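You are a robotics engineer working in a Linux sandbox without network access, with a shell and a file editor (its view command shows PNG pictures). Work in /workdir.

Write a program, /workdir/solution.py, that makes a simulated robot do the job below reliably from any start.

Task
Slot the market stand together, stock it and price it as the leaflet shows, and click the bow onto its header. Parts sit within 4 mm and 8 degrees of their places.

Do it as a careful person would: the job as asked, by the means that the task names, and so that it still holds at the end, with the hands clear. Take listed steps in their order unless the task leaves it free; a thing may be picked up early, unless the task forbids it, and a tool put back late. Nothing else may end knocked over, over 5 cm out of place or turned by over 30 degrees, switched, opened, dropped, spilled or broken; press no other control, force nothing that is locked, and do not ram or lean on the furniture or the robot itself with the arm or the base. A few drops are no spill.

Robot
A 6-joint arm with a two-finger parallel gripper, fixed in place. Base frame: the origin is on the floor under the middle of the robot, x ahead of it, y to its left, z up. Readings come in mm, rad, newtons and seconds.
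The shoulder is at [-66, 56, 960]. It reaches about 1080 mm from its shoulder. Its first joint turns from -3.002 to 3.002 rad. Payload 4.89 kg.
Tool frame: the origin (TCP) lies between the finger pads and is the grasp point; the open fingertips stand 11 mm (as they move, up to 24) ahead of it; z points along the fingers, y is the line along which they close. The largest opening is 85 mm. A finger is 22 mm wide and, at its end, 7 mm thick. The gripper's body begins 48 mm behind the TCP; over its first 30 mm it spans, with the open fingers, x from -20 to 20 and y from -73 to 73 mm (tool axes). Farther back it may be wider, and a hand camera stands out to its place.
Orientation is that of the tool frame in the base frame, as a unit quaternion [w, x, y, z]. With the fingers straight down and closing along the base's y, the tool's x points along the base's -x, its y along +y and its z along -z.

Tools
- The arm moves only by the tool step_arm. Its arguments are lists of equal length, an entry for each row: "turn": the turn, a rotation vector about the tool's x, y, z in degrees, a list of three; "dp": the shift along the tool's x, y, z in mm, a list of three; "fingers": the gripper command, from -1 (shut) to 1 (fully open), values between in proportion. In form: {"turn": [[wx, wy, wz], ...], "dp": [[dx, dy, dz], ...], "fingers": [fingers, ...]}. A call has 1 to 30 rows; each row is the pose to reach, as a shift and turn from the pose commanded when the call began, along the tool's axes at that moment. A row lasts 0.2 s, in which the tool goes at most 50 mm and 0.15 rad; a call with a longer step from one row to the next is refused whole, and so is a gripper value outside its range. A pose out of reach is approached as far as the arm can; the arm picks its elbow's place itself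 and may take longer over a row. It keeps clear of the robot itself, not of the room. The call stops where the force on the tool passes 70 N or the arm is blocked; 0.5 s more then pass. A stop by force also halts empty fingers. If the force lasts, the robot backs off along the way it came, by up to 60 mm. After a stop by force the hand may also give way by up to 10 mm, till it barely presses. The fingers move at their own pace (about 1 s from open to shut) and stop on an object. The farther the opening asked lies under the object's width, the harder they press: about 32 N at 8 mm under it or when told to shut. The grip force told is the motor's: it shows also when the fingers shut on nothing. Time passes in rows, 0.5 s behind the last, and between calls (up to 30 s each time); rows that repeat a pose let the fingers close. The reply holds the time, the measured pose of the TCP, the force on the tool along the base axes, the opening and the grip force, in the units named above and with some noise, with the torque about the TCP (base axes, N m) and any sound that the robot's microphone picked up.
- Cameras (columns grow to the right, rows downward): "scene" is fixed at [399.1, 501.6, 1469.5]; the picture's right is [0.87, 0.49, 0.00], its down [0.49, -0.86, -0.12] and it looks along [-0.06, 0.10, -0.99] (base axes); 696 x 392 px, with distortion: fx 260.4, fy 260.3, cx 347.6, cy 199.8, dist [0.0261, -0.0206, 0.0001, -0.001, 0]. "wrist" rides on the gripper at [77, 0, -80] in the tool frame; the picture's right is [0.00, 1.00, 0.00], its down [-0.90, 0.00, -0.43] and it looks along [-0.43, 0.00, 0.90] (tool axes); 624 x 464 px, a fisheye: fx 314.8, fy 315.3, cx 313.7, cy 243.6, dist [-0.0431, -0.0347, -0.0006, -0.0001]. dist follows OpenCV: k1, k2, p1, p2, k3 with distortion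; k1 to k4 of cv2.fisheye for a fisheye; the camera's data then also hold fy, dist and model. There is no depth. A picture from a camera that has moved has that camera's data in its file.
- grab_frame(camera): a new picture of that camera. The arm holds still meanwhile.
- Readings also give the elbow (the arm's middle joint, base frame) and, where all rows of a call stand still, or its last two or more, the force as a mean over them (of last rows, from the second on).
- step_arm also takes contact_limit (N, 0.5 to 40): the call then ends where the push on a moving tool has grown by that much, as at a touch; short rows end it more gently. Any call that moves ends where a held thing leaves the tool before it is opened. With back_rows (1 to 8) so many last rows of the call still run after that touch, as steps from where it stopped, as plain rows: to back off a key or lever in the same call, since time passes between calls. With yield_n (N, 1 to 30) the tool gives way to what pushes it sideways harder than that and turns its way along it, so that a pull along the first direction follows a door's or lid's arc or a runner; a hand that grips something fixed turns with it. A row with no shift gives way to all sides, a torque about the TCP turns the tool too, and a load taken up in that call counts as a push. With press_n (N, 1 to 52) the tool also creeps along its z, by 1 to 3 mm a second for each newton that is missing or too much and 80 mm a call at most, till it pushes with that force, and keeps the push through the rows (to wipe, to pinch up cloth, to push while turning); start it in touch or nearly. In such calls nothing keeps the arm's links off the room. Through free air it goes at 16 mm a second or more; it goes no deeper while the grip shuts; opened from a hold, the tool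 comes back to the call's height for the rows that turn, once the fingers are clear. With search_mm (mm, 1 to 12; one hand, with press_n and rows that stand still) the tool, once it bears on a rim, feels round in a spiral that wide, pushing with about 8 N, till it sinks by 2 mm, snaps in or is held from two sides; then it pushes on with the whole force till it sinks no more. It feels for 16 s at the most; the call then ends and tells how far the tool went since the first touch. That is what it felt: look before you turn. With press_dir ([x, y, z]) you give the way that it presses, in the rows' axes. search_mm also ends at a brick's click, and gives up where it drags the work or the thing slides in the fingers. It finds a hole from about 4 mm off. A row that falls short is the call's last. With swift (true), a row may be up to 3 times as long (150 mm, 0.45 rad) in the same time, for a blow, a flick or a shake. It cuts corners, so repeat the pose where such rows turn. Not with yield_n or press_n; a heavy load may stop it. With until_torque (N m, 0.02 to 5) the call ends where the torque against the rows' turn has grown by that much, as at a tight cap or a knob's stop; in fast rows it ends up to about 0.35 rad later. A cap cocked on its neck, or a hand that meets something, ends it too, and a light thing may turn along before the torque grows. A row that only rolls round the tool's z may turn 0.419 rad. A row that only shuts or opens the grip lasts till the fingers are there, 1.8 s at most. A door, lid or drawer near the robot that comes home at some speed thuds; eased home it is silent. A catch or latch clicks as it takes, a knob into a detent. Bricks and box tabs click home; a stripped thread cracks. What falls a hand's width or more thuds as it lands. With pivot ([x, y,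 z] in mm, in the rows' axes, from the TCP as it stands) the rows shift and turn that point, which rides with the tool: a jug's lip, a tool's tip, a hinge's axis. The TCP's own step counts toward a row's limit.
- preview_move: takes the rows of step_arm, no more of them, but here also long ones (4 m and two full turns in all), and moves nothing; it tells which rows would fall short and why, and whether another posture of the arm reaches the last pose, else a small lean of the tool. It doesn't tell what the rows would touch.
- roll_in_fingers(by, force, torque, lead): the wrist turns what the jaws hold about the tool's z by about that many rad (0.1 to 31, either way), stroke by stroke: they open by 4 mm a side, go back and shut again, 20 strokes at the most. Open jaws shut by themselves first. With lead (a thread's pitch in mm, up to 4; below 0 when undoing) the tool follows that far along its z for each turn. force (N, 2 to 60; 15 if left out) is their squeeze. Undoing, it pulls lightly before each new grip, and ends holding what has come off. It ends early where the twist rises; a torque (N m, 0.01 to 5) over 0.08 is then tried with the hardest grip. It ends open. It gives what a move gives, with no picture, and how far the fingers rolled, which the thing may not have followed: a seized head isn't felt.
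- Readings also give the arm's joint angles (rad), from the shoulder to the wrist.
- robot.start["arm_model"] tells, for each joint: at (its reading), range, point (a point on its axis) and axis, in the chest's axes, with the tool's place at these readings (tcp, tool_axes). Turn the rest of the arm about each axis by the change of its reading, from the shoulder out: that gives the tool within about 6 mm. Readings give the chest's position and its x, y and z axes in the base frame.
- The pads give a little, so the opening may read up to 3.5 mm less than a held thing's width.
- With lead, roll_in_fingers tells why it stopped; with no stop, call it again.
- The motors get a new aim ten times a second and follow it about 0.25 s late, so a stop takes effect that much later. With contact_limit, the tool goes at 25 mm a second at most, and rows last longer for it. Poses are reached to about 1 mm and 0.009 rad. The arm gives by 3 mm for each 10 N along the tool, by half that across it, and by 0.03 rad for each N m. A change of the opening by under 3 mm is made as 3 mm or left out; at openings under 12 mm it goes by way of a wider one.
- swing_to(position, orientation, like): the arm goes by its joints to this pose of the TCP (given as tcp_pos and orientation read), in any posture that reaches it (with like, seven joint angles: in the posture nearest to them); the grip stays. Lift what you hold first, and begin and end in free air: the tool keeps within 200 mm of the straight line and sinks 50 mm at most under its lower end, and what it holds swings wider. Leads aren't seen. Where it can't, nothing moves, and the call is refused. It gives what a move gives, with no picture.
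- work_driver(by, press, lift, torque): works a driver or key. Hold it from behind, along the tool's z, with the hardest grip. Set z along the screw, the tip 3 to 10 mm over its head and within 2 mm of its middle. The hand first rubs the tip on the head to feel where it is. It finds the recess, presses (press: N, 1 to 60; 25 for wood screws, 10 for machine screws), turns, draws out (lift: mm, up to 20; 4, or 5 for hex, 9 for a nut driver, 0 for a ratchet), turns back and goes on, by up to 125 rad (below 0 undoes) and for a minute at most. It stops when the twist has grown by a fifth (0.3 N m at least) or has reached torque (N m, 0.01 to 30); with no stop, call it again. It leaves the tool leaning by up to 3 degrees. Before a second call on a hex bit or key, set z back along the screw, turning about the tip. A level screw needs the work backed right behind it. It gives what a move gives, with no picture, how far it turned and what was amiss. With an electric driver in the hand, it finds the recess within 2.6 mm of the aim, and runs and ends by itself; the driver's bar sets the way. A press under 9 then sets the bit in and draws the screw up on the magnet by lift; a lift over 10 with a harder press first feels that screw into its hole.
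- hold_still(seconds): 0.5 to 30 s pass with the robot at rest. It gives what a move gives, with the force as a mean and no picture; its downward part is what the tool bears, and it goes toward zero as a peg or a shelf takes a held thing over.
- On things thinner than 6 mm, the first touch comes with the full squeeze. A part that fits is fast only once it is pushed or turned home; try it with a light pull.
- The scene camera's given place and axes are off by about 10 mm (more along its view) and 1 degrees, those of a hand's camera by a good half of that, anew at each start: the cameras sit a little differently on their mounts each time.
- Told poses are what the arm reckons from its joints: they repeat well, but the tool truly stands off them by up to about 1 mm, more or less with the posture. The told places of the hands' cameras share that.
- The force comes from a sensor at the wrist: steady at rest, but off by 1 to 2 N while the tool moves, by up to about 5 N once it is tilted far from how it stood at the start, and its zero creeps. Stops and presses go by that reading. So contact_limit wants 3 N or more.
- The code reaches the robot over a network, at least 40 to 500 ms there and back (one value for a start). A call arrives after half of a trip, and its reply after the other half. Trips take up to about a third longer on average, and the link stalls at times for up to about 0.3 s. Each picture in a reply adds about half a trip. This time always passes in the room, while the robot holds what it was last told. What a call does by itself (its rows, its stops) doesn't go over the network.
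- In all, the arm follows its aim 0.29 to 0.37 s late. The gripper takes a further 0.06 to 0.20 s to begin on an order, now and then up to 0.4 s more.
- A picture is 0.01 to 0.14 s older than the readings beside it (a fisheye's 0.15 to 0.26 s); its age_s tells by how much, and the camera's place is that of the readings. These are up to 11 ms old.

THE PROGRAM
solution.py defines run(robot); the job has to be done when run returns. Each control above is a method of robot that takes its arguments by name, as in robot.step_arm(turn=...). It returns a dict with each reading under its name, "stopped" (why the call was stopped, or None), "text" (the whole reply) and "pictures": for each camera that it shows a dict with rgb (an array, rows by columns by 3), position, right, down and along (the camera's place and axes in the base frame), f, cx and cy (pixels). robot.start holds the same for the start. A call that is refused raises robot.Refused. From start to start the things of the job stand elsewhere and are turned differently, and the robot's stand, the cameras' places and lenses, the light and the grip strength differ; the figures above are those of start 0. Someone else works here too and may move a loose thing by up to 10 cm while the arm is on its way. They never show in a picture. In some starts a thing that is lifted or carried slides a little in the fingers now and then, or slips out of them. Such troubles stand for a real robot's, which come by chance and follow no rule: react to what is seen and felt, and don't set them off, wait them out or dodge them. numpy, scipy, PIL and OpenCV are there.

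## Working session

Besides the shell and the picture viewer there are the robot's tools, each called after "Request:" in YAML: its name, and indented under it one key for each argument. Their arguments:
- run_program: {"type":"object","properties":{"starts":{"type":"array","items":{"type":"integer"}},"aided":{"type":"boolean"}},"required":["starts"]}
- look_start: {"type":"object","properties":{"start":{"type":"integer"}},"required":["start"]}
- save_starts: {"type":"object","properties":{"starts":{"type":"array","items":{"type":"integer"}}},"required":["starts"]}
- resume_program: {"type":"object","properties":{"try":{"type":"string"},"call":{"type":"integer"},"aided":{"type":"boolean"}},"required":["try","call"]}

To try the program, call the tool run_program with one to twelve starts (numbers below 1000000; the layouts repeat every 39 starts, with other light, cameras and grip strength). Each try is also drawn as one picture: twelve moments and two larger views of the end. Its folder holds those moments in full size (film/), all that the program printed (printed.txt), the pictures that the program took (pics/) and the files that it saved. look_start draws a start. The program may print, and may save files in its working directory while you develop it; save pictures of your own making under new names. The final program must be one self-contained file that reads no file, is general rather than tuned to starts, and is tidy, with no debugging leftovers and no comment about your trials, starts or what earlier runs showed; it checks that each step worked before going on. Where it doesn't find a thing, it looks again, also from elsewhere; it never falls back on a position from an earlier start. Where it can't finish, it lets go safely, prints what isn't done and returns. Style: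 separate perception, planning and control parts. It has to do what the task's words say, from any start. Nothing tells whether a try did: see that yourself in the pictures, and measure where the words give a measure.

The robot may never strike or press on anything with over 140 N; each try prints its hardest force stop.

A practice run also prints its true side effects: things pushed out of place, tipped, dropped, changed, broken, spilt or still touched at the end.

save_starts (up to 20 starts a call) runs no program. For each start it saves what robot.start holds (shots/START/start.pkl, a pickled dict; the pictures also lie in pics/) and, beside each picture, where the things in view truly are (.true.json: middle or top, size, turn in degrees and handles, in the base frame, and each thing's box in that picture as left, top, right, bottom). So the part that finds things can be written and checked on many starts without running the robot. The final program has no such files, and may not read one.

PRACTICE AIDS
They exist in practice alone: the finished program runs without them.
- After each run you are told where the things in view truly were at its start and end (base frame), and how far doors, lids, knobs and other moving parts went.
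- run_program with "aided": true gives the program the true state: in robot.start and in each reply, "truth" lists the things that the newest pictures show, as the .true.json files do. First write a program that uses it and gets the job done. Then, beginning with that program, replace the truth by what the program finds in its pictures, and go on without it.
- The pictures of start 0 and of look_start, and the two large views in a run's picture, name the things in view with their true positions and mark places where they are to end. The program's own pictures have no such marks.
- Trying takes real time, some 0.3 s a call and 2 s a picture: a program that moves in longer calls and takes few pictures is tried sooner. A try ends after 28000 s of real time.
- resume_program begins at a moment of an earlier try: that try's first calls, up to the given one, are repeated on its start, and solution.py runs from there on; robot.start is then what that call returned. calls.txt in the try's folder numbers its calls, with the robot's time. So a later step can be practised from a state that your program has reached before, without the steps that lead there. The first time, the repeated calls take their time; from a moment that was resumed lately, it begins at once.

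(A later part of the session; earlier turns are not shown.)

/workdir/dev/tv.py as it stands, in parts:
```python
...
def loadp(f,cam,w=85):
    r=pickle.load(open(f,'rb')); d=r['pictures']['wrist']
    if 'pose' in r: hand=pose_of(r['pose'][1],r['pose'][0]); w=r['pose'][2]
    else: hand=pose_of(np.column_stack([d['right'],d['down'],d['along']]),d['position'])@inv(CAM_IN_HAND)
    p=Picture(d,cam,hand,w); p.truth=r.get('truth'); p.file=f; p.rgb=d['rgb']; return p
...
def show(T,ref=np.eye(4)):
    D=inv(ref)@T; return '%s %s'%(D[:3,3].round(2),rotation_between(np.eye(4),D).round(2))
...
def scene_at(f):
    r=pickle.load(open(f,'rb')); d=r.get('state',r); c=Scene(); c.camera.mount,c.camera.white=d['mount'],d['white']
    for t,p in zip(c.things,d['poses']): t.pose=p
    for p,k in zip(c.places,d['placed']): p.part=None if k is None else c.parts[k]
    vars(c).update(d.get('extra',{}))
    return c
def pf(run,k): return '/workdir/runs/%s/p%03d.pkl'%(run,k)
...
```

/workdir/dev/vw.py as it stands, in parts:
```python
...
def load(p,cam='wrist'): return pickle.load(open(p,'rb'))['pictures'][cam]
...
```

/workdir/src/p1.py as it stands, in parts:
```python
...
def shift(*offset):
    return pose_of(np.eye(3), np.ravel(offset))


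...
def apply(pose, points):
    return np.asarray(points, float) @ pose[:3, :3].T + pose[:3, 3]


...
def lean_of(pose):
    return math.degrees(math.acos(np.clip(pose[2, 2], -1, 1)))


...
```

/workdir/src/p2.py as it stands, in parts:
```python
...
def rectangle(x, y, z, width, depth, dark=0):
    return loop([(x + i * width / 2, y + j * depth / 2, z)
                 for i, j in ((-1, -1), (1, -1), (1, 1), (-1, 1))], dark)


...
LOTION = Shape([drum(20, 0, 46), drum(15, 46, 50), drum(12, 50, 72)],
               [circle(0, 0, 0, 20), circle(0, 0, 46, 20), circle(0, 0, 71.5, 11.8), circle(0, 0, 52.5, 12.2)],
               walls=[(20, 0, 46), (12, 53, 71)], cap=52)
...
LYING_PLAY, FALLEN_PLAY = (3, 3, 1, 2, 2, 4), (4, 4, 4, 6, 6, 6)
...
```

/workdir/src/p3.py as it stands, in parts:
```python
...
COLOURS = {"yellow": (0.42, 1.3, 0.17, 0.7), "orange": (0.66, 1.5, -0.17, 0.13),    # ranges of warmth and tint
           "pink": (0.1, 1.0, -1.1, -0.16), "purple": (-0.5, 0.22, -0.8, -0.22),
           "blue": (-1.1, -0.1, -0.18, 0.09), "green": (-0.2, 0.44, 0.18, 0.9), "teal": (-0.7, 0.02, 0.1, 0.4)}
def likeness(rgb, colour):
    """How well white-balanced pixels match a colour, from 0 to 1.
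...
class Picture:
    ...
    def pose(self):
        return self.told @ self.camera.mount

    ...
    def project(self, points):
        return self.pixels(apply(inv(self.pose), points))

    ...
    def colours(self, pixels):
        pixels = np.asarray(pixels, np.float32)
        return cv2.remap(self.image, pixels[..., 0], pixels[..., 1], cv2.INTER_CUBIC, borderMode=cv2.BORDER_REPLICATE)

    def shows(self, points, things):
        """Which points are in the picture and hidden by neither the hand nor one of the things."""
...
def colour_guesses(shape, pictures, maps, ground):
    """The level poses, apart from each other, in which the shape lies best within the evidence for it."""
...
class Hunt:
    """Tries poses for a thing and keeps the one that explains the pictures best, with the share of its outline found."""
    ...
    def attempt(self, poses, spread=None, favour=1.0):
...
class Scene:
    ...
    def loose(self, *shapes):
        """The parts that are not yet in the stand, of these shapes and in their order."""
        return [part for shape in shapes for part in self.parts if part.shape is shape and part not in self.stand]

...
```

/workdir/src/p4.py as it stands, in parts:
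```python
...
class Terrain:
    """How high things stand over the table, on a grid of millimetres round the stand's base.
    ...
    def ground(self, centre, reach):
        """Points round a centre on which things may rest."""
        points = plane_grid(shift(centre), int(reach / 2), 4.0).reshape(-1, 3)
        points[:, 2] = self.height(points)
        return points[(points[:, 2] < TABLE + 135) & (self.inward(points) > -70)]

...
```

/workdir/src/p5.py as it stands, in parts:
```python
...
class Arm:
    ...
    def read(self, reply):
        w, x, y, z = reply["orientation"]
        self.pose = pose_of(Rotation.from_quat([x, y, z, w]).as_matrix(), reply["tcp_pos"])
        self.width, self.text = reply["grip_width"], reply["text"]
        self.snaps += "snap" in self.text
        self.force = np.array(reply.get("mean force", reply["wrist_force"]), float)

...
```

```bash
cd /workdir && MAX=22 python dev/sum.py 044_start5126 | cut -c1-200; head -60 runs/044_start5126/log.txt | grep -v "pic " | cut -c1-130 | head -40
```

```text
== 044_start5126
   SET astray blue fizzer 0.06568368937089979
   SET astray yellow fizzer 0.0
   SET astray green candle 0.07826311194817218
   SET astray orange candle 0.0
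   SET astray purple candle 0.046976001381668096
   SET astray blue lotion 0.07554889415198025
   SET astray pink lotion 0.0229430365891579
   SET astray yellow fizzer 0.0
   SET astray green candle 0.013029936457978657
   SET astray orange candle 0.00993803989865913
   SET astray purple candle 0.0
   SET astray blue lotion 0.11479567187811028
   SET astray pink lotion 0.0
   SET astray green candle 0.05027751576405766
   SET astray orange candle 0.0
   SET astray purple candle 0.0
   SET astray blue lotion 0.048476113618676084
   SET astray pink lotion 0.005287116428721805
   SET astray orange candle 0.03639716519353442
   SET astray purple candle 0.0
   SET astray blue lotion 0.032611829670720356
base/tray 0.50143903 [np.float32(0.22784351), np.float32(0.17919499)]
calibrate 0.48130398988723755 [-2.4  1.2 -6.4] [-0.3  0.3 -0.3]
calibrate 0.8508830666542053 [-2.4  0.9 -7. ] [-0.4  0.3 -0.3] 3
leaflet 0.5831907987594604 [-207.1  136.1    0. ] [ 0.   0.  -2.3] [1.2 1.  0.8]
  confirm left side 0.17 None [-2.1 -2.6  0. ] [-0.   0.4  0.5]
  confirm left side 0.38 None [10.8  0.9  0.1] [-0.  -2.5 -1.1]
  confirm right side 0.17 None [-2.1 -2.7  0. ] [-0.   0.4  0.5]
  search right side 0.19 0.00 [-368.8  -32.6    7.1] [ 0.1 -2.3  4.1]
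  confirm header 0.36 0.6 [ 2.6  1.5 -0. ] [0.1 0.  0.1]
  confirm name strip 0.39 0.46 [-0.5  1.2  0. ] [-0.2  0.   0.3]
  confirm yellow card 0.38 0.49 [2.8 1.3 0. ] [-3.2  0.  -0.2]
  confirm green card 0.11 0.0 [ 3.5  0.3 -0. ] [-0.8  0.  -0.1]
  confirm green card 0.16 0.0 [3.6 1.5 0. ] [-2.8 -0.  -0.2]
  search green card 0.30 0.94 [129.4 -11.4   2.2] [-86.3  27.4 -28.9]
  confirm blue card 0.49 0.79 [3.9 1.8 0. ] [-2.7 -0.  -0. ]
  confirm bow 0.06 0.0 [-2.  -0.3  0. ] [-0.   0.1 -0. ]
  confirm bow 0.07 0.0 [ 0.8  0.1 -0. ] [0. 0. 0.]
  search bow 0.27 0.79 [ 155.1 -111.    16.9] [66.  73.8 76.5]
  search green candle 0.53 0.69 [133.   56.5   8. ] [ 0.   0.  46.6]
  search orange candle 0.58 0.82 [ 9.3 -9.8  8. ] [ 0.   0.  46.6]
  search purple candle 0.55 0.86 [71.6 -9.4  8. ] [ 0.   0.  46.6]
  search pink fizzer 0.41 0.91 [ 195.6 -134.1   22.7] [  24.2 -112.8 -114.9]
  search blue fizzer 0.63 0.96 [134.5 -74.8   8. ] [ 0.   0.  46.6]
  search yellow fizzer 0.64 0.96 [  9.5 -75.    8. ] [ 0.   0.  46.6]
  search blue lotion 0.33 0.64 [ 9.4 65.5  8. ] [ 0.   0.  46.6]
  search pink lotion 0.69 0.73 [71.2 57.   8. ] [ 0.   0.  46.6]
  search green lotion 0.00 0.00 0.0
FILL left side after call 46
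  tray [30.8  1.5  9.5  5.3  5.1 15.4 10.   6.7 34.9 11.8] [48.8  1.4  0. ] [0.  0.  0.3]
SET astray blue fizzer 0.06568368937089979
SET astray yellow fizzer 0.0
SET astray green candle 0.07826311194817218
SET astray orange candle 0.0
SET astray purple candle 0.046976001381668096
SET astray blue lotion 0.07554889415198025
SET astray pink lotion 0.0229430365891579
  confirm right side 0.69 None [-0.   0.5  0. ] [ 0.  -0.  -0.1]
  confirm right side 0.71 None [0.1 0.4 0. ] [-0.  -0.1 -0.2]
  search right side 0.71 0.00 [-127.7  -31.2    8. ] [-0.  -0.2 -0.2]
```

```bash
cd /workdir && MAX=22 python dev/sum.py 044_start5349 | cut -c1-200; grep -n "search pink\|confirm pink\|misfit pink" runs/044_start5349/log.txt | cut -c1-130 | head -24
```

```text
== 044_start5349
middle shelf c0.2 [-1 0 1] 0 70.0 [2 5 -71] g55.9
   call 195 352.7 [118.7, 843.0, 872.3] 16.7 stopped in row 6: the held thing left the tool; the com
   DROP middle shelf [-273.9 -29.6 92.1] [0.2 -0. -2.6]
   SET middle shelf it slipped out of the fingers
blue fizzer c1.6 [0 0 13] 0 54.0 [0 -0 62] g40.0 H0.50(2,-3,-8) |4.5 f4.5
yellow fizzer c0.2 [-0 2 13] 0 54.0 [14 6 -22]
   SET yellow fizzer the fingers met something
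yellow fizzer c0.2 [1 2 13] 0 54.0 [14 6 -22]
   SET yellow fizzer the fingers met something
yellow fizzer c0.7 [0 0 13] 0 54.0 [0 -0 -22]
   SET yellow fizzer the fingers met something
yellow fizzer c0.7 [0 0 13] 0 54.0 [0 -0 -22]
   SET yellow fizzer the fingers met something
yellow fizzer c0.7 [-1 2 13] 0 49.0 [14 6 -22]
   SET yellow fizzer the fingers met something
   SET pink lotion it was not found
   SET pink lotion it was not found
bow c0.2 [0 -1 29] 0 85 [5 -1 16] g65.6 H0.46(-0,0,-0) H0.71(2,1,2) |1.8 snap f0.4 R:pinkfizzer M0.25 0.66 [-1.1 0.7 1.2] [0.1 -0.5 60. ] R:pinkfizzer M0.23 0.59 [-2.5 2.6 2.5] [-0.2 0.4 60. ] R:bluel
   SET not done pink lotion it was not found
33:  search pink fizzer 0.49 0.69 [22.2 56.   8. ] [ 0.  0. 47.]
37:  search pink lotion 0.20 0.38 [ 13.9 -41.9  28.6] [90.3 11.4 11.5]
191:  confirm pink fizzer 0.33 0.75 [ 0.6 -0.6 -0. ] [ 0.  0. -0.]
193:  confirm pink fizzer 0.37 0.89 [ 0.1 -0.8 -0. ] [ 0.  0. -0.]
194:  confirm pink fizzer 0.37 0.81 [-0.1  0.  -0. ] [ 0.  0. -0.]
205:  misfit pink fizzer 0.33 0.73 [-0.4  0.3  0.5] [ 0.1 -0.2 60. ]
206:  confirm pink fizzer 0.32 0.72 [-0.2  0.3  0. ] [ 0.  0. -0.]
421:  search pink lotion 0.20 0.73 [ -6.9 -66.1   8. ] [ 0.  0. 47.]
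426:  search pink lotion 0.27 0.60 [ -5.9 -65.1   8. ] [ 0.  0. 47.]
431:  search pink lotion 0.00 0.00 0.0
437:  search pink lotion 0.22 0.72 [ -6.9 -66.3   8. ] [ 0.  0. 47.]
442:  search pink lotion 0.27 0.58 [ -6. -65.   8.] [ 0.  0. 47.]
447:  search pink lotion 0.11 0.44 [-19.3 -79.   27.5] [ 43.  101.2  99.5]
566:  misfit pink fizzer 0.25 0.66 [-1.1  0.7  1.2] [ 0.1 -0.5 60. ]
583:  misfit pink fizzer 0.23 0.59 [-2.5  2.6  2.5] [-0.2  0.4 60. ]
585:  misfit pink fizzer 0.35 0.78 [-0.2 -0.1 -0.7] [ 0.3  0.3 60. ]
586:  confirm pink fizzer 0.31 0.77 [ 0.  -0.1  0. ] [ 0.  0. -0.]
```

```bash
cd /workdir && cat dev/mm.py | head -20; python dev/mm.py 044_start5126:0 044_start5126:1 044_start5126:2 044_start5126:3 044_start5349:3 044_start5349:5 2>&1 | tail -2; sed -n 1,40p runs/044_start5349/log.txt | grep -v "   pic" | cut -c1-110 | sed -n 1,5p;  sed -n 28,40p runs/044_start5349/log.txt | cut -c1-110
```

```text
exec(open('/workdir/dev/tv.py').read())
# mm.py run:k ... : plain pictures (central part), side by side
ims=[]; S=float(os.environ.get('S',.62)); n=int(os.environ.get('C',5))
for a in sys.argv[1:]:
    run,k=a.split(':'); run=os.path.basename(glob.glob('runs/*'+run.replace('_','_start'))[-1]); r=pickle.load(open(pf(run,int(k)),'rb'))['pictures']['wrist']['rgb'][::-1,::-1,::-1][60:,70:554]
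    im=cv2.resize(r,None,fx=S,fy=S,interpolation=cv2.INTER_AREA); cv2.putText(im,a[-8:],(5,18),0,.6,(255,0,0),2); ims.append(im)
while len(ims)%n and len(ims)>n: ims.append(0*ims[0])
cv2.imwrite('view/m.png',np.vstack([np.hstack(ims[i:i+n]) for i in range(0,len(ims),n)]))
                                             ~~~~~~~~~~~~~~~~~~~~~~~~~~~~~~~~~~~~~~~~~~~~~^^^^
IndexError: list index out of range
base/tray 0.45915958 [np.float32(0.29169), np.float32(0.16426371)]
base/tray 0.44793773 [np.float32(0.2578163), np.float32(0.18131785)]
calibrate 0.6788047552108765 [-2.   2.6 -4.5] [ 0.2  0.2 -0.3]
calibrate 0.8643900156021118 [-1.9  2.7 -4.7] [ 0.1  0.2 -0.3] 3
leaflet 0.6586182713508606 [-210.2  123.6   -0. ] [ 0.   0.  -0.2] [1.2 1.  0.8]
  confirm bow 0.64 0.93 [ 0.8 -0.4 -0. ] [ 0.3 -0.2 -0.2]
  search bow 0.64 0.93 [ 124.  -111.1   16.2] [ 0.7  0.1 89.7]
  search green candle 0.64 0.87 [ 84.3 -10.7   8. ] [ 0.  0. 47.]
  search orange candle 0.59 0.70 [-39.9 -10.6   8. ] [ 0.  0. 47.]
  search purple candle 0.55 0.87 [ 22.  -10.8   8. ] [ 0.  0. 47.]
  search pink fizzer 0.49 0.69 [22.2 56.   8. ] [ 0.  0. 47.]
  search blue fizzer 0.64 0.98 [ 84.6 -76.3   8. ] [ 0.  0. 47.]
  search yellow fizzer 0.60 0.89 [-40.4 -76.3   8. ] [ 0.  0. 47.]
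  search blue lotion 0.12 0.84 [208.9 -69.7  19.5] [ 65.7 -73.3 -74.3]
  search pink lotion 0.20 0.38 [ 13.9 -41.9  28.6] [90.3 11.4 11.5]
  search green lotion 0.65 0.63 [79.6 69.   8. ] [ 0.  0. 47.]
FILL left side after call 55
MOVE right side cost 0.0 [ 0. -3. 64.] 0 20.0 [ 0. -0. 26.] 
```

```bash
cd /workdir && C=3 S=0.9 python dev/mm.py 044_5126:0 044_5126:1 044_5126:2 044_5126:3 044_5349:6 044_5349:8
```

```text
(no output)
```

View /workdir/view/m.png

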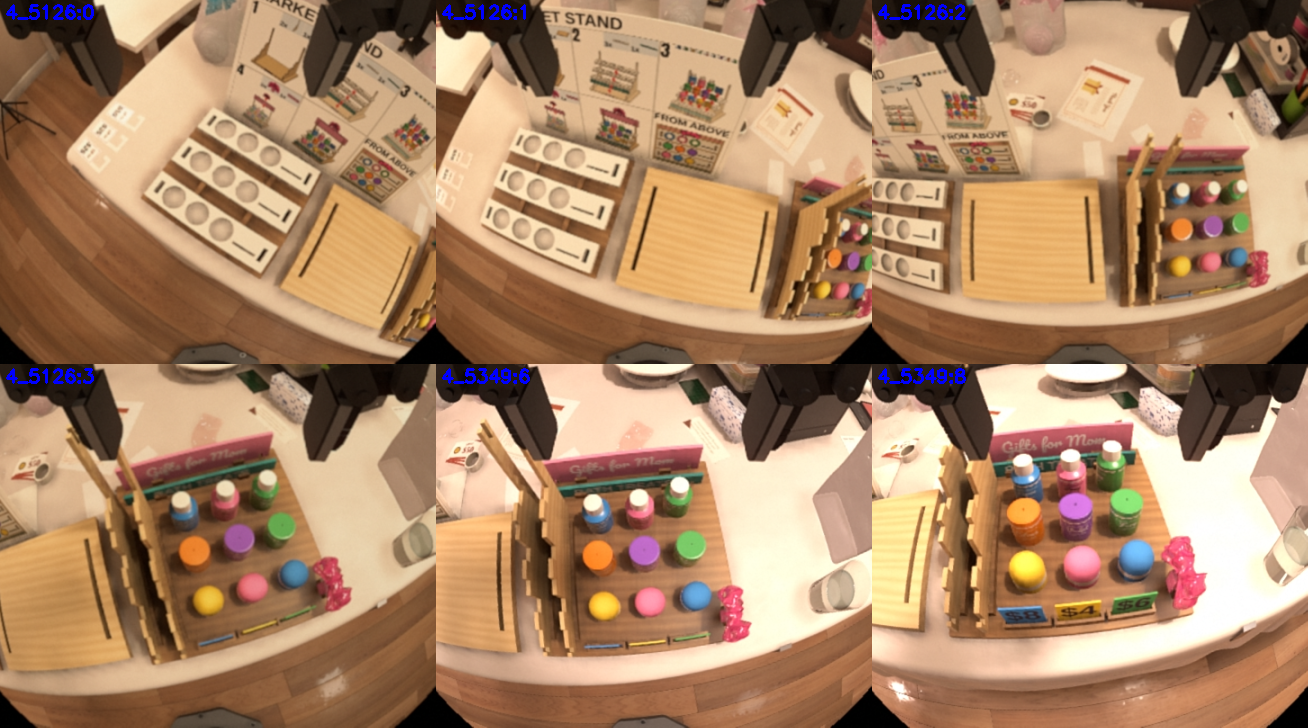

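```bash
cd /workdir && ls runs | sed -E 's/_.*//' | uniq -c | tr '\n' ' ' | sed -E 's/ +/ /g'; echo; grep -h "base/tray" runs/0[2-4]*/log.txt | sed -E 's/np.float32//g' | tr -d '[](),' | awk '{printf "%.2f/%.2f ", $3, $4}' | fold -w 200; echo; grep -h -m1 "^calibrate" runs/0[3-4]*/log.txt | awk '{printf "%.2f ", $2}'; echo; grep -h "search.*lotion" -m3 runs/04[04]*/log.txt | awk '{printf "%s:%s ", substr($2,1,1), $4}'
```

```text
 1 002 1 004 1 005 1 006 1 007 1 008 1 009 1 010 1 011 1 012 1 013 1 014 1 015 1 016 1 017 1 018 1 019 1 020 1 021 6 022 12 023 1 024 1 025 1 026 1 027 2 028 2 029 1 030 1 031 1 032 1 033 10 034 1 035 4 036 1 037 12 038 6 039 12 040 1 041 1 042 1 043 12 044 
0.28/0.16 0.24/0.18 0.21/0.17 0.27/0.19 0.29/0.22 0.28/0.16 0.28/0.21 0.30/0.16 0.26/0.19 0.26/0.18 0.23/0.17 0.29/0.16 0.26/0.16 0.28/0.17 0.24/0.16 0.31/0.15 0.30/0.18 0.28/0.19 0.29/0.17 0.29/0.18 
0.27/0.16 0.29/0.17 0.30/0.16 0.29/0.16 0.26/0.16 0.29/0.17 0.28/0.19 0.28/0.17 0.29/0.17 0.30/0.16 0.30/0.18 0.27/0.16 0.29/0.17 0.24/0.17 0.31/0.17 0.26/0.16 0.17/0.00 0.26/0.18 0.24/0.19 0.29/0.18 
0.29/0.17 0.29/0.19 0.27/0.18 0.25/0.17 0.29/0.19 0.28/0.18 0.30/0.18 0.29/0.18 0.30/0.18 0.29/0.17 0.29/0.17 0.27/0.18 0.26/0.17 0.24/0.17 0.26/0.18 0.25/0.19 0.28/0.18 0.30/0.16 0.27/0.17 0.30/0.18 
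0.26/0.19 0.32/0.17 0.31/0.18 0.29/0.17 0.28/0.17 0.26/0.18 0.25/0.18 0.30/0.16 0.23/0.18 0.31/0.16 0.31/0.19 0.27/0.17 0.26/0.17 0.26/0.17 0.27/0.16 0.27/0.18 0.29/0.16 0.26/0.18 0.24/0.18 0.32/0.17 
0.26/0.18 0.26/0.19 0.24/0.17 0.31/0.18 
0.68 0.70 0.65 0.66 0.68 0.70 0.72 0.67 0.59 0.69 0.68 0.69 0.60 0.68 0.59 0.70 0.71 0.70 0.67 0.61 0.67 0.66 0.67 0.68 0.73 0.70 0.63 0.70 0.58 0.72 0.64 0.65 0.64 0.66 0.69 0.66 0.70 0.59 0.65 0.66 0.72 0.72 0.65 0.67 0.63 0.48 0.69 0.65 0.71 0.73 0.66 0.68 0.65 0.70 0.67 0.70 
b:0.67 p:0.72 g:0.68 b:0.64 p:0.66 g:0.70 b:0.67 p:0.70 g:0.70 b:0.66 p:0.69 g:0.66 b:0.68 p:0.70 g:0.69 b:0.64 p:0.65 g:0.64 b:0.64 p:0.65 g:0.69 b:0.66 p:0.68 g:0.68 b:0.30 p:0.72 g:0.70 b:0.68 p:0.69 g:0.72 b:0.65 p:0.65 g:0.69 b:0.68 p:0.70 g:0.69 b:0.65 p:0.69 g:0.67 b:0.33 p:0.69 g:0.00 b:0.67 p:0.70 g:0.71 b:0.69 p:0.70 g:0.70 b:0.67 p:0.69 g:0.70 b:0.70 p:0.73 g:0.70 b:0.65 p:0.68 g:0.67 b:0.12 p:0.20 g:0.65 b:0.64 p:0.70 g:0.65 b:0.69 p:0.70 g:0.69 b:0.69 p:0.70 g:0.71 b:0.68 p:0.71 g:0.68 
```

```bash
cd /workdir && cat > dev/t39.py <<'E'
exec(open('/workdir/dev/tv.py').read())
import re
run,name=sys.argv[1:3]
L=open('runs/%s/log.txt'%run).read().split('\n')
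n=[int(x.split()[1]) for x in L[:next(i for i,l in enumerate(L) if l.startswith('FILL'))] if x.startswith('   pic')][-1]
c=scene_at(pf(run,n+1)); P=[loadp(pf(run,j),c.camera) for j in range(n-8,n-5)]
t=next(t for t in c.parts if t.name==name)
for q in c.loose(LOTION)+[t]: q.pose=None
T=Terrain(c.base,c.tray,c.things[:3]); h=Hunt(t,P,c.things)
for g in colour_guesses(t.shape,P,h.maps,T.ground(c.tray.middle,260)):
    h.merit=0; h.support=0; h.attempt([g],None if lean_of(g)<1 else FALLEN_PLAY); print(show(g,c.tray.pose),'%.2f %.0f'%(h.support,h.merit))
ims=[]
for p,m in zip(P,h.maps): ims.append(np.vstack([p.rgb[::-1,::-1,::-1][100:400,130:500],cv2.cvtColor(((m[::-1,::-1][100:400,130:500]+.3)*255).clip(0,255).astype(np.uint8),cv2.COLOR_GRAY2BGR)]))
cv2.imwrite('view/m.png',np.hstack(ims))
E
python dev/t39.py 044_start5349 "pink fizzer"; python dev/t39.py 044_start5349 "blue lotion"
```

```text
[ 4.35 55.61 27.8 ] [66.83 72.97 72.97] 0.34 28
[42.45 54.66 27.8 ] [ 65.84 -74.39 -74.39] 0.38 47
[20.61 57.33  8.  ] [ 0.    0.   47.03] 0.49 61
[21.18 73.68 27.8 ] [90.   -0.76 -0.76] 0.53 67
[22.96 38.26 27.8 ] [  1.08 126.79 126.79] 0.36 41
[204.01 -40.86  19.8 ] [ 65.84 -74.39 -74.39] 0.09 19
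[206.02 -39.98  19.8 ] [ 76.5  -56.58 -56.58] 0.09 19
[210.66 -68.93  19.8 ] [ 65.84 -74.39 -74.39] 0.12 25
[217.25 -55.49  19.8 ] [86.93 27.43 27.43] 0.05 10
[205.21 -13.17  19.8 ] [ 80.63 -47.47 -47.47] 0.07 15
```

View /workdir/view/m.png

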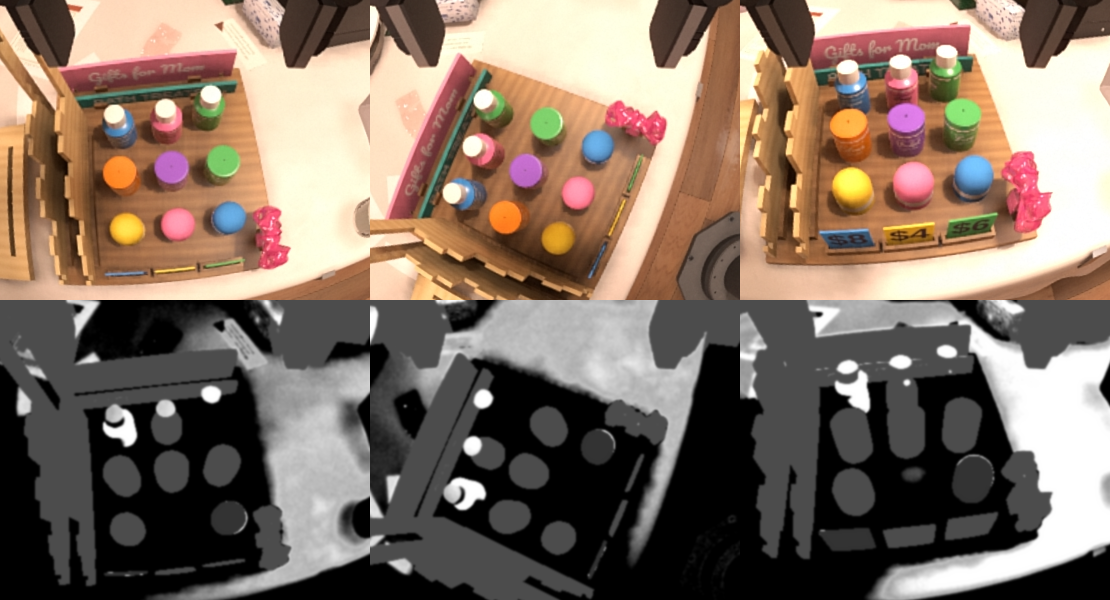

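```bash
cd /workdir && cat > dev/t40.py <<'E'
exec(open('/workdir/dev/tv.py').read())
def wt(rgb):
    level=np.abs(rgb).mean(-1); return np.array([rgb@(0.883,-0.035,-0.848)/(level+25), rgb@(-0.469,1.0,-0.531)/(level+6)])
for run in sys.argv[1:]:
    L=open('runs/%s/log.txt'%run).read().split('\n')
    n=[int(x.split()[1]) for x in L[:next(i for i,l in enumerate(L) if l.startswith('FILL'))] if x.startswith('   pic')][-1]
    c=scene_at(pf(run,n+1)); P=[loadp(pf(run,j),c.camera) for j in range(n-8,n-5)]; print(run,c.camera.white)
    for name,q in (('pinkfiz',(22,-76,45)),('cloth',(190,0,0)),('cloth2',(230,-50,0)),('purple',(22,-10,58)),('header',(-60,135,55))):
        o=''
        for p in P:
            rgb=p.colours(p.project(apply(c.tray.pose,[q]))[None])[0,0]; o+=' %s %s'%(rgb.astype(int),wt(rgb/c.camera.white))
        print('  ',name,o)
E
python dev/t40.py 044_start5349 040_start4247; python - <<'E'
import glob,re
print(' '.join(sorted(set(re.sub(r'\s+',' ',re.findall(r'\[[^\]]*\]',l)[-1]) for f in glob.glob('/workdir/runs/0[34]*/log.txt') for l in open(f) if l.startswith('leaflet')))))
E
```

```text
044_start5349 [1.18 0.98 0.84]
   pinkfiz  [254 157 180] [ 0.01 -0.27] [254 156 179] [ 0.02 -0.27] [254 182 207] [-0.11 -0.21]
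   cloth  [254 248 217] [-0.14  0.06] [254 254 222] [-0.16  0.07] [255 254 244] [-0.23  0.01]
   cloth2  [254 253 224] [-0.17  0.06] [254 254 226] [-0.17  0.06] [254 254 251] [-0.25 -0.  ]
   purple  [177  96 181] [-0.3  -0.54] [178  98 181] [-0.3  -0.53] [176  89 181] [-0.3  -0.59]
   header  [160  75  78] [ 0.3  -0.34] [165  79  82] [ 0.29 -0.33] [184  88  94] [ 0.28 -0.34]
040_start4247 [1.15 1.   0.85]
   pinkfiz  [217 134 149] [ 0.07 -0.27] [213 129 144] [ 0.09 -0.29] [215 134 147] [ 0.08 -0.27]
   cloth  [218 207 184] [-0.1   0.02] [216 206 182] [-0.1   0.02] [213 202 179] [-0.09  0.02]
   cloth2  [218 212 190] [-0.12  0.02] [213 206 184] [-0.12  0.02] [210 201 179] [-0.1   0.02]
   purple  [146  79 149] [-0.26 -0.55] [152  85 154] [-0.25 -0.52] [127  65 128] [-0.24 -0.58]
   header  [134  62  62] [ 0.36 -0.35] [128  60  62] [ 0.32 -0.35] [127  60  63] [ 0.31 -0.35]
[1.1 1. 0.8] [1.1 1. 0.9] [1.2 1. 0.8] [1.2 1. 0.9]
```

```bash
cd /workdir && cat > dev/t41.py <<'E'
# colour samples of parts (survey pictures and last pictures)
exec(open('/workdir/dev/tv.py').read())
note=lambda *a:0
import collections
S=collections.defaultdict(list)
for run in [os.path.basename(r) for r in sorted(glob.glob('runs/03[489]_*')+glob.glob('runs/04[04]_*')) if r[-4:] not in ('5126','5349')]+['044_start5349']:
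    L=open('runs/%s/log.txt'%run).read().split('\n')
    try: n=[int(x.split()[1]) for x in L[:next(i for i,l in enumerate(L) if l.startswith('FILL'))] if x.startswith('   pic')][-1]
    except Exception: continue
    N=len(glob.glob('runs/%s/p[0-9]*.pkl'%run))
    for state,ks,tag in ((n+1,range(n-8,n-5),0),(N-1,range(N-3,N),1)):
        c=scene_at(pf(run,state))
        if run[-4:]=='5349':
            if tag: continue
            d={t.name:t for t in c.parts}; d['pink lotion'].pose=d['pink fizzer'].pose; d['pink fizzer'].pose=c.tray.pose@shift(22,-76,8); d['blue lotion'].pose=c.tray.pose@shift(-40,56,8)
        for p in [loadp(pf(run,j),c.camera) for j in ks]:
            for t in c.parts:
                if t.colour and t.pose is not None:
                    sp=apply(t.pose,t.shape.spots[t.shape.coloured]); ok=p.shows(sp,[q for q in c.things if q is not t])
                    raw=p.colours(p.project(sp)[None])[0][ok]; S[t.name].append(np.c_[raw/c.camera.white,raw.max(1)])
            if not tag:
                for nm,sp in (('cloth',apply(c.tray.pose,[(x,y,0) for x in range(175,260,10) for y in range(-50,100,15)])),('tray',apply(c.tray.pose,[(x,y,8) for x in range(-70,140,10) for y in range(-110,90,15)]))):
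                    raw=p.colours(p.project(sp)[None])[0][p.shows(sp,c.things)]; S[nm].append(np.c_[raw/c.camera.white,raw.max(1)])
pickle.dump(dict(S),open('view/colours.pkl','wb'))
E
python dev/t41.py && cat > dev/t42.py <<'E'
exec(open('/workdir/dev/tv.py').read())
S=pickle.load(open('view/colours.pkl','rb')); ims=[]
for name,runs in S.items():
    a=np.vstack(runs); rgb=a[:,:3]; level=np.abs(rgb).mean(-1); w,t=rgb@(0.883,-0.035,-0.848)/(level+25), rgb@(-0.469,1.0,-0.531)/(level+6)
    im=np.zeros((210,260,3),np.uint8); X_=lambda w:((np.array(w)+1.2)*100).clip(0,259).astype(int); Y_=lambda t:((0.9-np.array(t))*100).clip(0,209).astype(int)
    for ch,m in ((0,level<70),(1,(level>=70)&(a[:,3]<248)),(2,a[:,3]>=248)):
        h=np.zeros((210,260)); np.add.at(h,(Y_(t[m]),X_(w[m])),1); im[...,ch]=(255*np.minimum(np.log1p(h)/np.log1p(len(a)/1500),1)).astype(np.uint8)
    col=name.split()[0]; col={'header':'pink','bow':'pink','name':'teal'}.get(col,col)
    for k in ([col] if col in COLOURS else COLOURS):
        r=COLOURS[k]; cv2.rectangle(im,(int(X_(r[0])),int(Y_(r[2]))),(int(X_(r[1])),int(Y_(r[3]))),(160,160,160),1)
    cv2.drawMarker(im,(120,90),(255,255,255),0,6); cv2.putText(im,name,(3,14),0,.45,(255,255,255),1); im[-1]=im[:,-1]=255; ims.append(im)
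    if col in COLOURS: per=[likeness(r[:,:3],col).mean() for r in runs if len(r)>30]; print('%s %.2f/%.2f'%(name,np.median(per),np.percentile(per,2)),end=' | ')
    else: print(name,{k:round(float(np.percentile([likeness(r[:,:3],k).mean() for r in runs if len(r)>10],98)),2) for k in COLOURS})
while len(ims)%5: ims.append(0*ims[0])
cv2.imwrite('view/m.png',np.vstack([np.hstack(ims[i:i+5]) for i in range(0,len(ims),5)]))
E
python dev/t42.py
```

```text
name strip 0.77/0.44 | pink fizzer 0.98/0.65 | blue fizzer 1.00/0.91 | yellow fizzer 0.98/0.71 | green candle 0.88/0.79 | orange candle 0.84/0.56 | purple candle 0.88/0.74 | blue lotion 0.69/0.56 | pink lotion 0.72/0.54 | green lotion 0.66/0.48 | yellow card 0.75/0.22 | green card 0.91/0.69 | blue card 0.94/0.61 | header 0.82/0.66 | bow 0.97/0.69 | cloth {'yellow': 0.0, 'orange': 0.0, 'pink': 0.01, 'purple': 0.0, 'blue': 0.75, 'green': 0.0, 'teal': 0.11}
tray {'yellow': 0.02, 'orange': 0.02, 'pink': 0.05, 'purple': 0.02, 'blue': 0.07, 'green': 0.03, 'teal': 0.0}
```

View /workdir/view/m.png

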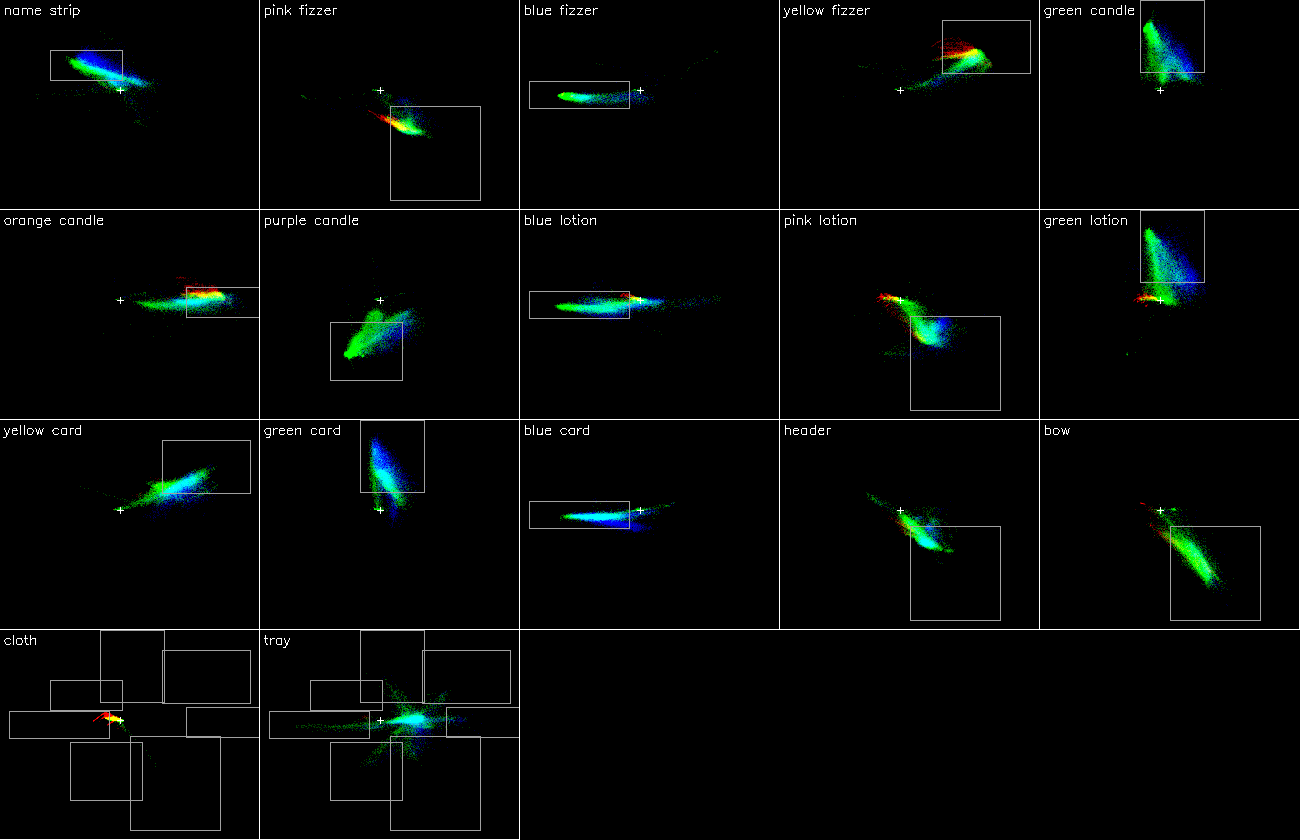

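```bash
cd /workdir && grep -v "   pic\|astray\|search\|confirm" runs/044_start5126/log.txt | sed -E 's/ +/ /g' | cut -c1-140 | sed -n 5,62p
```

```text
FILL left side after call 46
 tray [30.8 1.5 9.5 5.3 5.1 15.4 10. 6.7 34.9 11.8] [48.8 1.4 0. ] [0. 0. 0.3]
 tray [56.2] [ 0.5 -0.6 -0. ] [ 0. 0. -0.1]
 tray [53.3] [-0.1 -0.1 -0. ] [0. 0. 0.]
 tray [54.4] [0.6 0.5 0. ] [ 0. 0. -0.2]
 tray [58.] [-0.1 -0.2 0. ] [ 0. 0. -0.]
 tray [62.9] [ 0.3 -0.1 0. ] [ 0. 0. -0.1]
 tray [58.2] [0.2 0.7 0. ] [ 0. 0. -0.1]
 tray [55.2] [ 0.4 0.3 -0. ] [ 0. 0. -0.1]
MOVE right side cost 0.0 [ 0. -3. 64.] 0 20.0 [ 0. -0. 15.] 
 gripped right side 6.0 [0.3 0.2 0.3] [ 0.1 -0.2 -0.2]
 in hand 0.79 [ 0. -0.4 -0.7] [ 0. 0.1 -0.1] 0.79 0.79
 in hand 0.53 [0.5 0. 0. ] [-0.1 -0. 0.1] 0.53 0.54
 place moved [ 0.3 -0.2 -0. ] [0. 0. 0.]
 seat 0 left 0.8 [0.2 0.1 0.2]
 firm 0.8 [ 0.1 -0.3 0.6]
 misfit right side 0.65 None [-0.3 0.1 1. ] [ 0.1 0. -0.1]
FILL right side after call 300
MOVE left side cost 0.0 [ 0. -3. 64.] 0 20.0 [ 0. -0. -4.] 
 gripped left side 6.0 [-0.7 0.2 -0.5] [-0. -0.2 0.1]
 in hand 0.75 [ 1. -0.3 -0.6] [-0. 0.2 -0.1] 0.75 0.76
 in hand 0.64 [ 0.2 -0.2 0. ] [ 0. 0.1 -0.1] 0.64 0.63
 place moved [-0.3 -0.7 -0. ] [0. 0. 0.]
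 seat 0 left 0.5 [ 0. -0.1 0.3]
 firm 0.5 [-0.1 0.2 1.9]
 misfit left side 0.76 None [0.3 0.6 0.8] [ 0.2 0. -0.1]
FILL name strip after call 330
pulls name strip [(0.5, 0, 0)]
MOVE name strip cost 8.8 [ 1. 0. 18.] 6 12 [-1. -5. 97.] 
 gripped name strip 6.5 [ 0. 0.6 -0.1] [ 0.1 0.1 -0.2]
 in hand 0.76 [0. 0.3 0.5] [ 0. -0.1 0.1] 0.76 0.78
 in hand 0.59 [ 0. -0.1 0.2] [-0. -0. -0.1] 0.59 0.62
 place moved [ 0.4 -0.4 0. ] [0. 0. 0.]
 seat 0 left 19.0 [-0.1 -0.2 0.6]
 wiggle 9.7 [ 0.8 -0.2 0.3]
 wiggle 0.5 [0.3 0.2 0.3]
 firm -0.2 [ 0.2 -0.2 0.6]
 misfit name strip 0.75 0.81 [ 0.3 -0.6 0.7] [-0.7 -0. -0. ]
FILL front shelf after call 363
MOVE back shelf cost 0.3 [0. 0. 1.] 0 70.0 [ 0. -0. -84.] 
 gripped back shelf 56.0 [ 0.2 -0.2 -1.1] [0. 0. 0.1]
 in hand 0.78 [-0.1 0.2 -0.8] [-0. 0.2 -0. ] 0.78 0.78
 in hand 0.83 [0.3 0. 0.1] [-0. 0.1 -0.1] 0.83 0.83
 place moved [ 0.1 -0.5 -0. ] [0. 0. 0.]
 seat 0 left 1.3 [0.2 0.2 0.5]
 firm 1.3 [0.3 0.2 1.3]
 misfit back shelf 0.89 None [0.1 0.2 1. ] [ 0. 0. -0.1]
FILL middle shelf after call 393
pulls header [(0.5, 0, 0)]
MOVE front shelf cost 0.3 [0. 0. 1.] 0 70.0 [ 0. -0. -85.] 
 gripped front shelf 56.0 [ 0.3 -0. 0.2] [ 0. 0.1 -0.2]
 in hand 0.82 [ 0.2 0.1 -0.8] [-0. 0.2 0.2] 0.82 0.82
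 in hand 0.78 [-0.2 0.2 0.3] [-0. -0.1 -0. ] 0.78 0.78
 place moved [ 0. -0.7 0. ] [0. 0. 0.2]
 seat 0 left 0.9 [ 0.3 -0.2 0.7]
 firm 0.9 [ 0.6 -0.1 1. ]
 misfit front shelf 0.89 None [-0.4 -0. 0.9] [ 0.1 -0. 0.1]
FILL back shelf after call 423
```

```bash
cd /workdir && grep -v "   pic\|in hand\|place moved\|gripped\|wiggle\|firm \|  tray" runs/044_start5126/log.txt | sed -E 's/ +/ /g' | awk '/FILL back shelf/{f=1} f' | grep -v "hardest\|stops so" | cut -c1-150 | head -48
```

```text
FILL back shelf after call 423
MOVE middle shelf cost 3.8 [0. 0. 1.] 6 64.09056926535307 [ 0. -0. -85.] 
 seat 0 left -0.7 [0.3 0. 1.7]
 misfit middle shelf 0.87 None [0.5 0.2 0.8] [ 0.1 -0.1 0. ]
FILL pink fizzer after call 454
 search pink fizzer 0.54 0.87 [ 21.5 -76.7 8. ] [ 0. 0. 46.3]
 search pink fizzer 0.61 0.86 [ 22.3 -77.4 10.6] [ 0. -0.4 -0. ]
MOVE pink fizzer cost 0.0 [ 0. 0. 13.] 0 54.0 [ 0. -0. -7.] 
 seat 0 left 2.8 [ 0.8 -0.2 0.1]
 misfit pink fizzer 0.81 0.96 [-0.3 0.2 2.2] [-0.2 -0.3 60. ]
FILL blue fizzer after call 513
MOVE blue fizzer cost 0.7 [ 0. 0. 13.] 0 54.0 [ 0. -0. -32.] 
SET blue fizzer the fingers met something
 search blue fizzer 0.67 0.98 [ 85. -76.5 8. ] [ 0. 0. 46.3]
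 search blue fizzer 0.57 0.84 [ 83.6 -77.2 10.7] [ 1.4 1.4 12.6]
MOVE blue fizzer cost 0.7 [ 0. 0. 13.] 0 54.0 [ 0. -0. -32.] 
SET blue fizzer the fingers met something
 search blue fizzer 0.67 0.98 [ 80.6 -76.6 8. ] [ 0. 0. 46.3]
 search blue fizzer 0.57 0.84 [ 79.7 -77.6 10.8] [ 1.3 0.8 27.3]
MOVE blue fizzer cost 0.7 [ 0. 0. 13.] 0 54.0 [ 0. -0. -32.] 
SET blue fizzer it is not where it was seen
 search blue fizzer 0.64 0.98 [ 84.9 -75.7 8. ] [ 0. 0. 48.8]
 search blue fizzer 0.56 0.81 [ 83.8 -76.9 10.8] [ 0.4 1.8 -4.6]
MOVE blue fizzer cost 0.7 [ 0. 0. 13.] 0 54.0 [ 0. -0. -32.] 
SET blue fizzer the fingers met something
 search blue fizzer 0.58 0.97 [ 72.8 -77.1 8. ] [ 0. 0. 48.8]
 search blue fizzer 0.60 0.80 [ 72.1 -78.7 11. ] [-0.7 0.2 11.5]
MOVE blue fizzer cost 0.7 [ 0. 0. 13.] 0 54.0 [ 0. -0. -32.] 
SET blue fizzer it is not where it was seen
 search blue fizzer 0.67 0.98 [ 85.6 -75.5 8. ] [ 0. 0. 47.9]
 search blue fizzer 0.56 0.83 [ 84.7 -76. 11.1] [ 1.4 1.3 -14.4]
MOVE blue fizzer cost 0.7 [ 0. 0. 13.] 0 54.0 [ 0. -0. -32.] 
SET blue fizzer the fingers met something
 search blue fizzer 0.63 0.98 [ 83.9 -75.1 8. ] [ 0. 0. 47.9]
 search blue fizzer 0.57 0.82 [ 83.2 -76.5 10.9] [0. 0.7 4.2]
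MOVE blue fizzer cost 0.7 [ 0. 0. 13.] 0 54.0 [ 0. -0. -32.] 
SET blue fizzer the fingers met something
 search blue fizzer 0.66 0.98 [ 83.7 -75.7 8. ] [ 0. 0. 47.9]
 search blue fizzer 0.59 0.81 [ 82.9 -76.7 10.8] [ 0.1 1. -13.6]
MOVE blue fizzer cost 0.7 [ 0. 0. 13.] 0 54.0 [ 0. -0. -32.] 
SET blue fizzer it is not where it was seen
FILL yellow fizzer after call 771
 search blue fizzer 0.68 0.98 [ 84.4 -74.9 8. ] [ 0. 0. 48.7]
 search blue fizzer 0.62 0.85 [ 83.7 -76.1 10.8] [ 0.6 0.8 12.9]
MOVE yellow fizzer cost 0.0 [ 0. 0. 13.] 0 54.0 [ 0. -0. 3.] 
 seat 0 left 13.1 [0.7 0.2 0.9]
 seat 1 left 13.2 [0.7 0.6 0.6]
 seat 2 left 13.1 [1. 0.6 1. ]
```

```bash
cd /workdir && grep -n '^!!' runs/044_start5126/log.txt | grep -v "hardest\|stops so" | sed -E 's/ +/ /g' | cut -c1-170 | head -12; grep -n "place moved\|  tray" runs/044_start5126/log.txt | sed -n 18,42p | sed -E 's/ +/ /g' | cut -c1-120; grep -n "search bow\|confirm bow" runs/044_start5126/log.txt | head -8 | cut -c1-100;  sed -n '/FILL blue fizzer/,/SET blue/p' runs/044_start5126/log.txt | head -12 | cut -c1-120
```

```text
5549:!! call 10833 14938.6 [353.4, 624.9, 1015.2] 70.8 heard: thud
5681:!! call 11146 15550.0 [206.3, 778.4, 819.4] 25.2 stopped in row 1: the held thing left the tool; the commanded pose is now the measured one
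5751:!! call 11309 15931.4 [176.5, 651.3, 822.3] 0.0 stopped in row 1: the held thing left the tool; the commanded pose is now the measured one
5784:!! call 11385 16099.5 [192.8, 672.2, 822.5] 0.0 stopped in row 1: the held thing left the tool; the commanded pose is now the measured one
5803:!! call 11427 16189.1 [208.9, 690.2, 822.5] 0.0 stopped in row 1: the held thing left the tool; the commanded pose is now the measured one
5836:!! call 11503 16354.9 [226.3, 708.9, 822.3] 0.0 stopped in row 1: the held thing left the tool; the commanded pose is now the measured one
5855:!! call 11545 16441.3 [242.5, 726.2, 820.5] 16.5 stopped in row 1: the held thing left the tool; the commanded pose is now the measured one
322: tray [66.8] [-3.4 -0. 0. ] [ 0. 0. -0.5]
336: tray [26. 26. 48.9 24.1 32.7 48.6 23.3 9.8 21.3 6.4] [-19.2 7. -0. ] [ 0. 0. -2.5]
350: tray [40.6] [-0.2 -1.9 -0. ] [0. 0. 0.2]
364: tray [28.2 49.9 50. 21.2 49.8 28.6 18.4 19.3 16.4 8.4] [-27.5 -4.1 0. ] [0. 0. 0.9]
378: tray [68.4] [-0.2 0.1 0. ] [0. 0. 0.]
392: tray [69.] [-0.5 -0.6 0. ] [ 0. 0. -0.1]
407: tray [38.5 32.4 47.9 27.7 48. 48. 22.9 14.2 16.9 13.9] [-13.1 -2.7 0. ] [ 0. 0. -0.9]
426: place moved [-0.1 0. -0. ] [ 0. 0. -0.]
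433: place moved [ 0.1 -0. 0. ] [0. 0. 0.]
446: place moved [ 0. -0. -0.] [0. 0. 0.]
459: place moved [ 0. -0. 0.] [ 0. 0. -0.]
467: tray [70.4] [-0.2 0.3 -0. ] [ 0. 0. -0.]
486: place moved [-0. 0. 0.] [0. 0. 0.]
493: place moved [ 0. -0. -0.] [0. 0. 0.]
506: place moved [ 0. -0.1 0. ] [0. 0. 0.]
519: place moved [-0. 0.1 -0. ] [ 0. 0. -0.]
527: tray [72.] [-0.1 0.3 0. ] [ 0. 0. -0.]
546: place moved [-0.1 0. 0. ] [ 0. 0. -0.]
553: place moved [ 0. -0. -0.] [0. 0. 0.]
566: place moved [ 0.1 -0. -0. ] [0. 0. 0.]
579: place moved [0. 0.1 0. ] [0. 0. 0.]
587: tray [72.2] [-0.2 0.3 0. ] [0. 0. 0.]
606: place moved [-0. 0. -0.] [ 0. 0. -0.]
613: place moved [ 0. -0. -0.] [ 0. 0. -0.]
626: place moved [ 0.1 0. -0. ] [0. 0. 0.]
28:  confirm bow 0.06 0.0 [-2.  -0.3  0. ] [-0.   0.1 -0. ]
29:  confirm bow 0.07 0.0 [ 0.8  0.1 -0. ] [0. 0. 0.]
30:  search bow 0.27 0.79 [ 155.1 -111.    16.9] [66.  73.8 76.5]
FILL blue fizzer after call 513
MOVE blue fizzer cost 0.7 [ 0.  0. 13.] 0 54.0 [  0.  -0. -32.] 
   pic 110 call 518 t 729.7
  confirm blue fizzer 0.64 0.96 [-0.1  0.7  0. ] [ 0.  0. -0.]
SET blue fizzer the fingers met something
```

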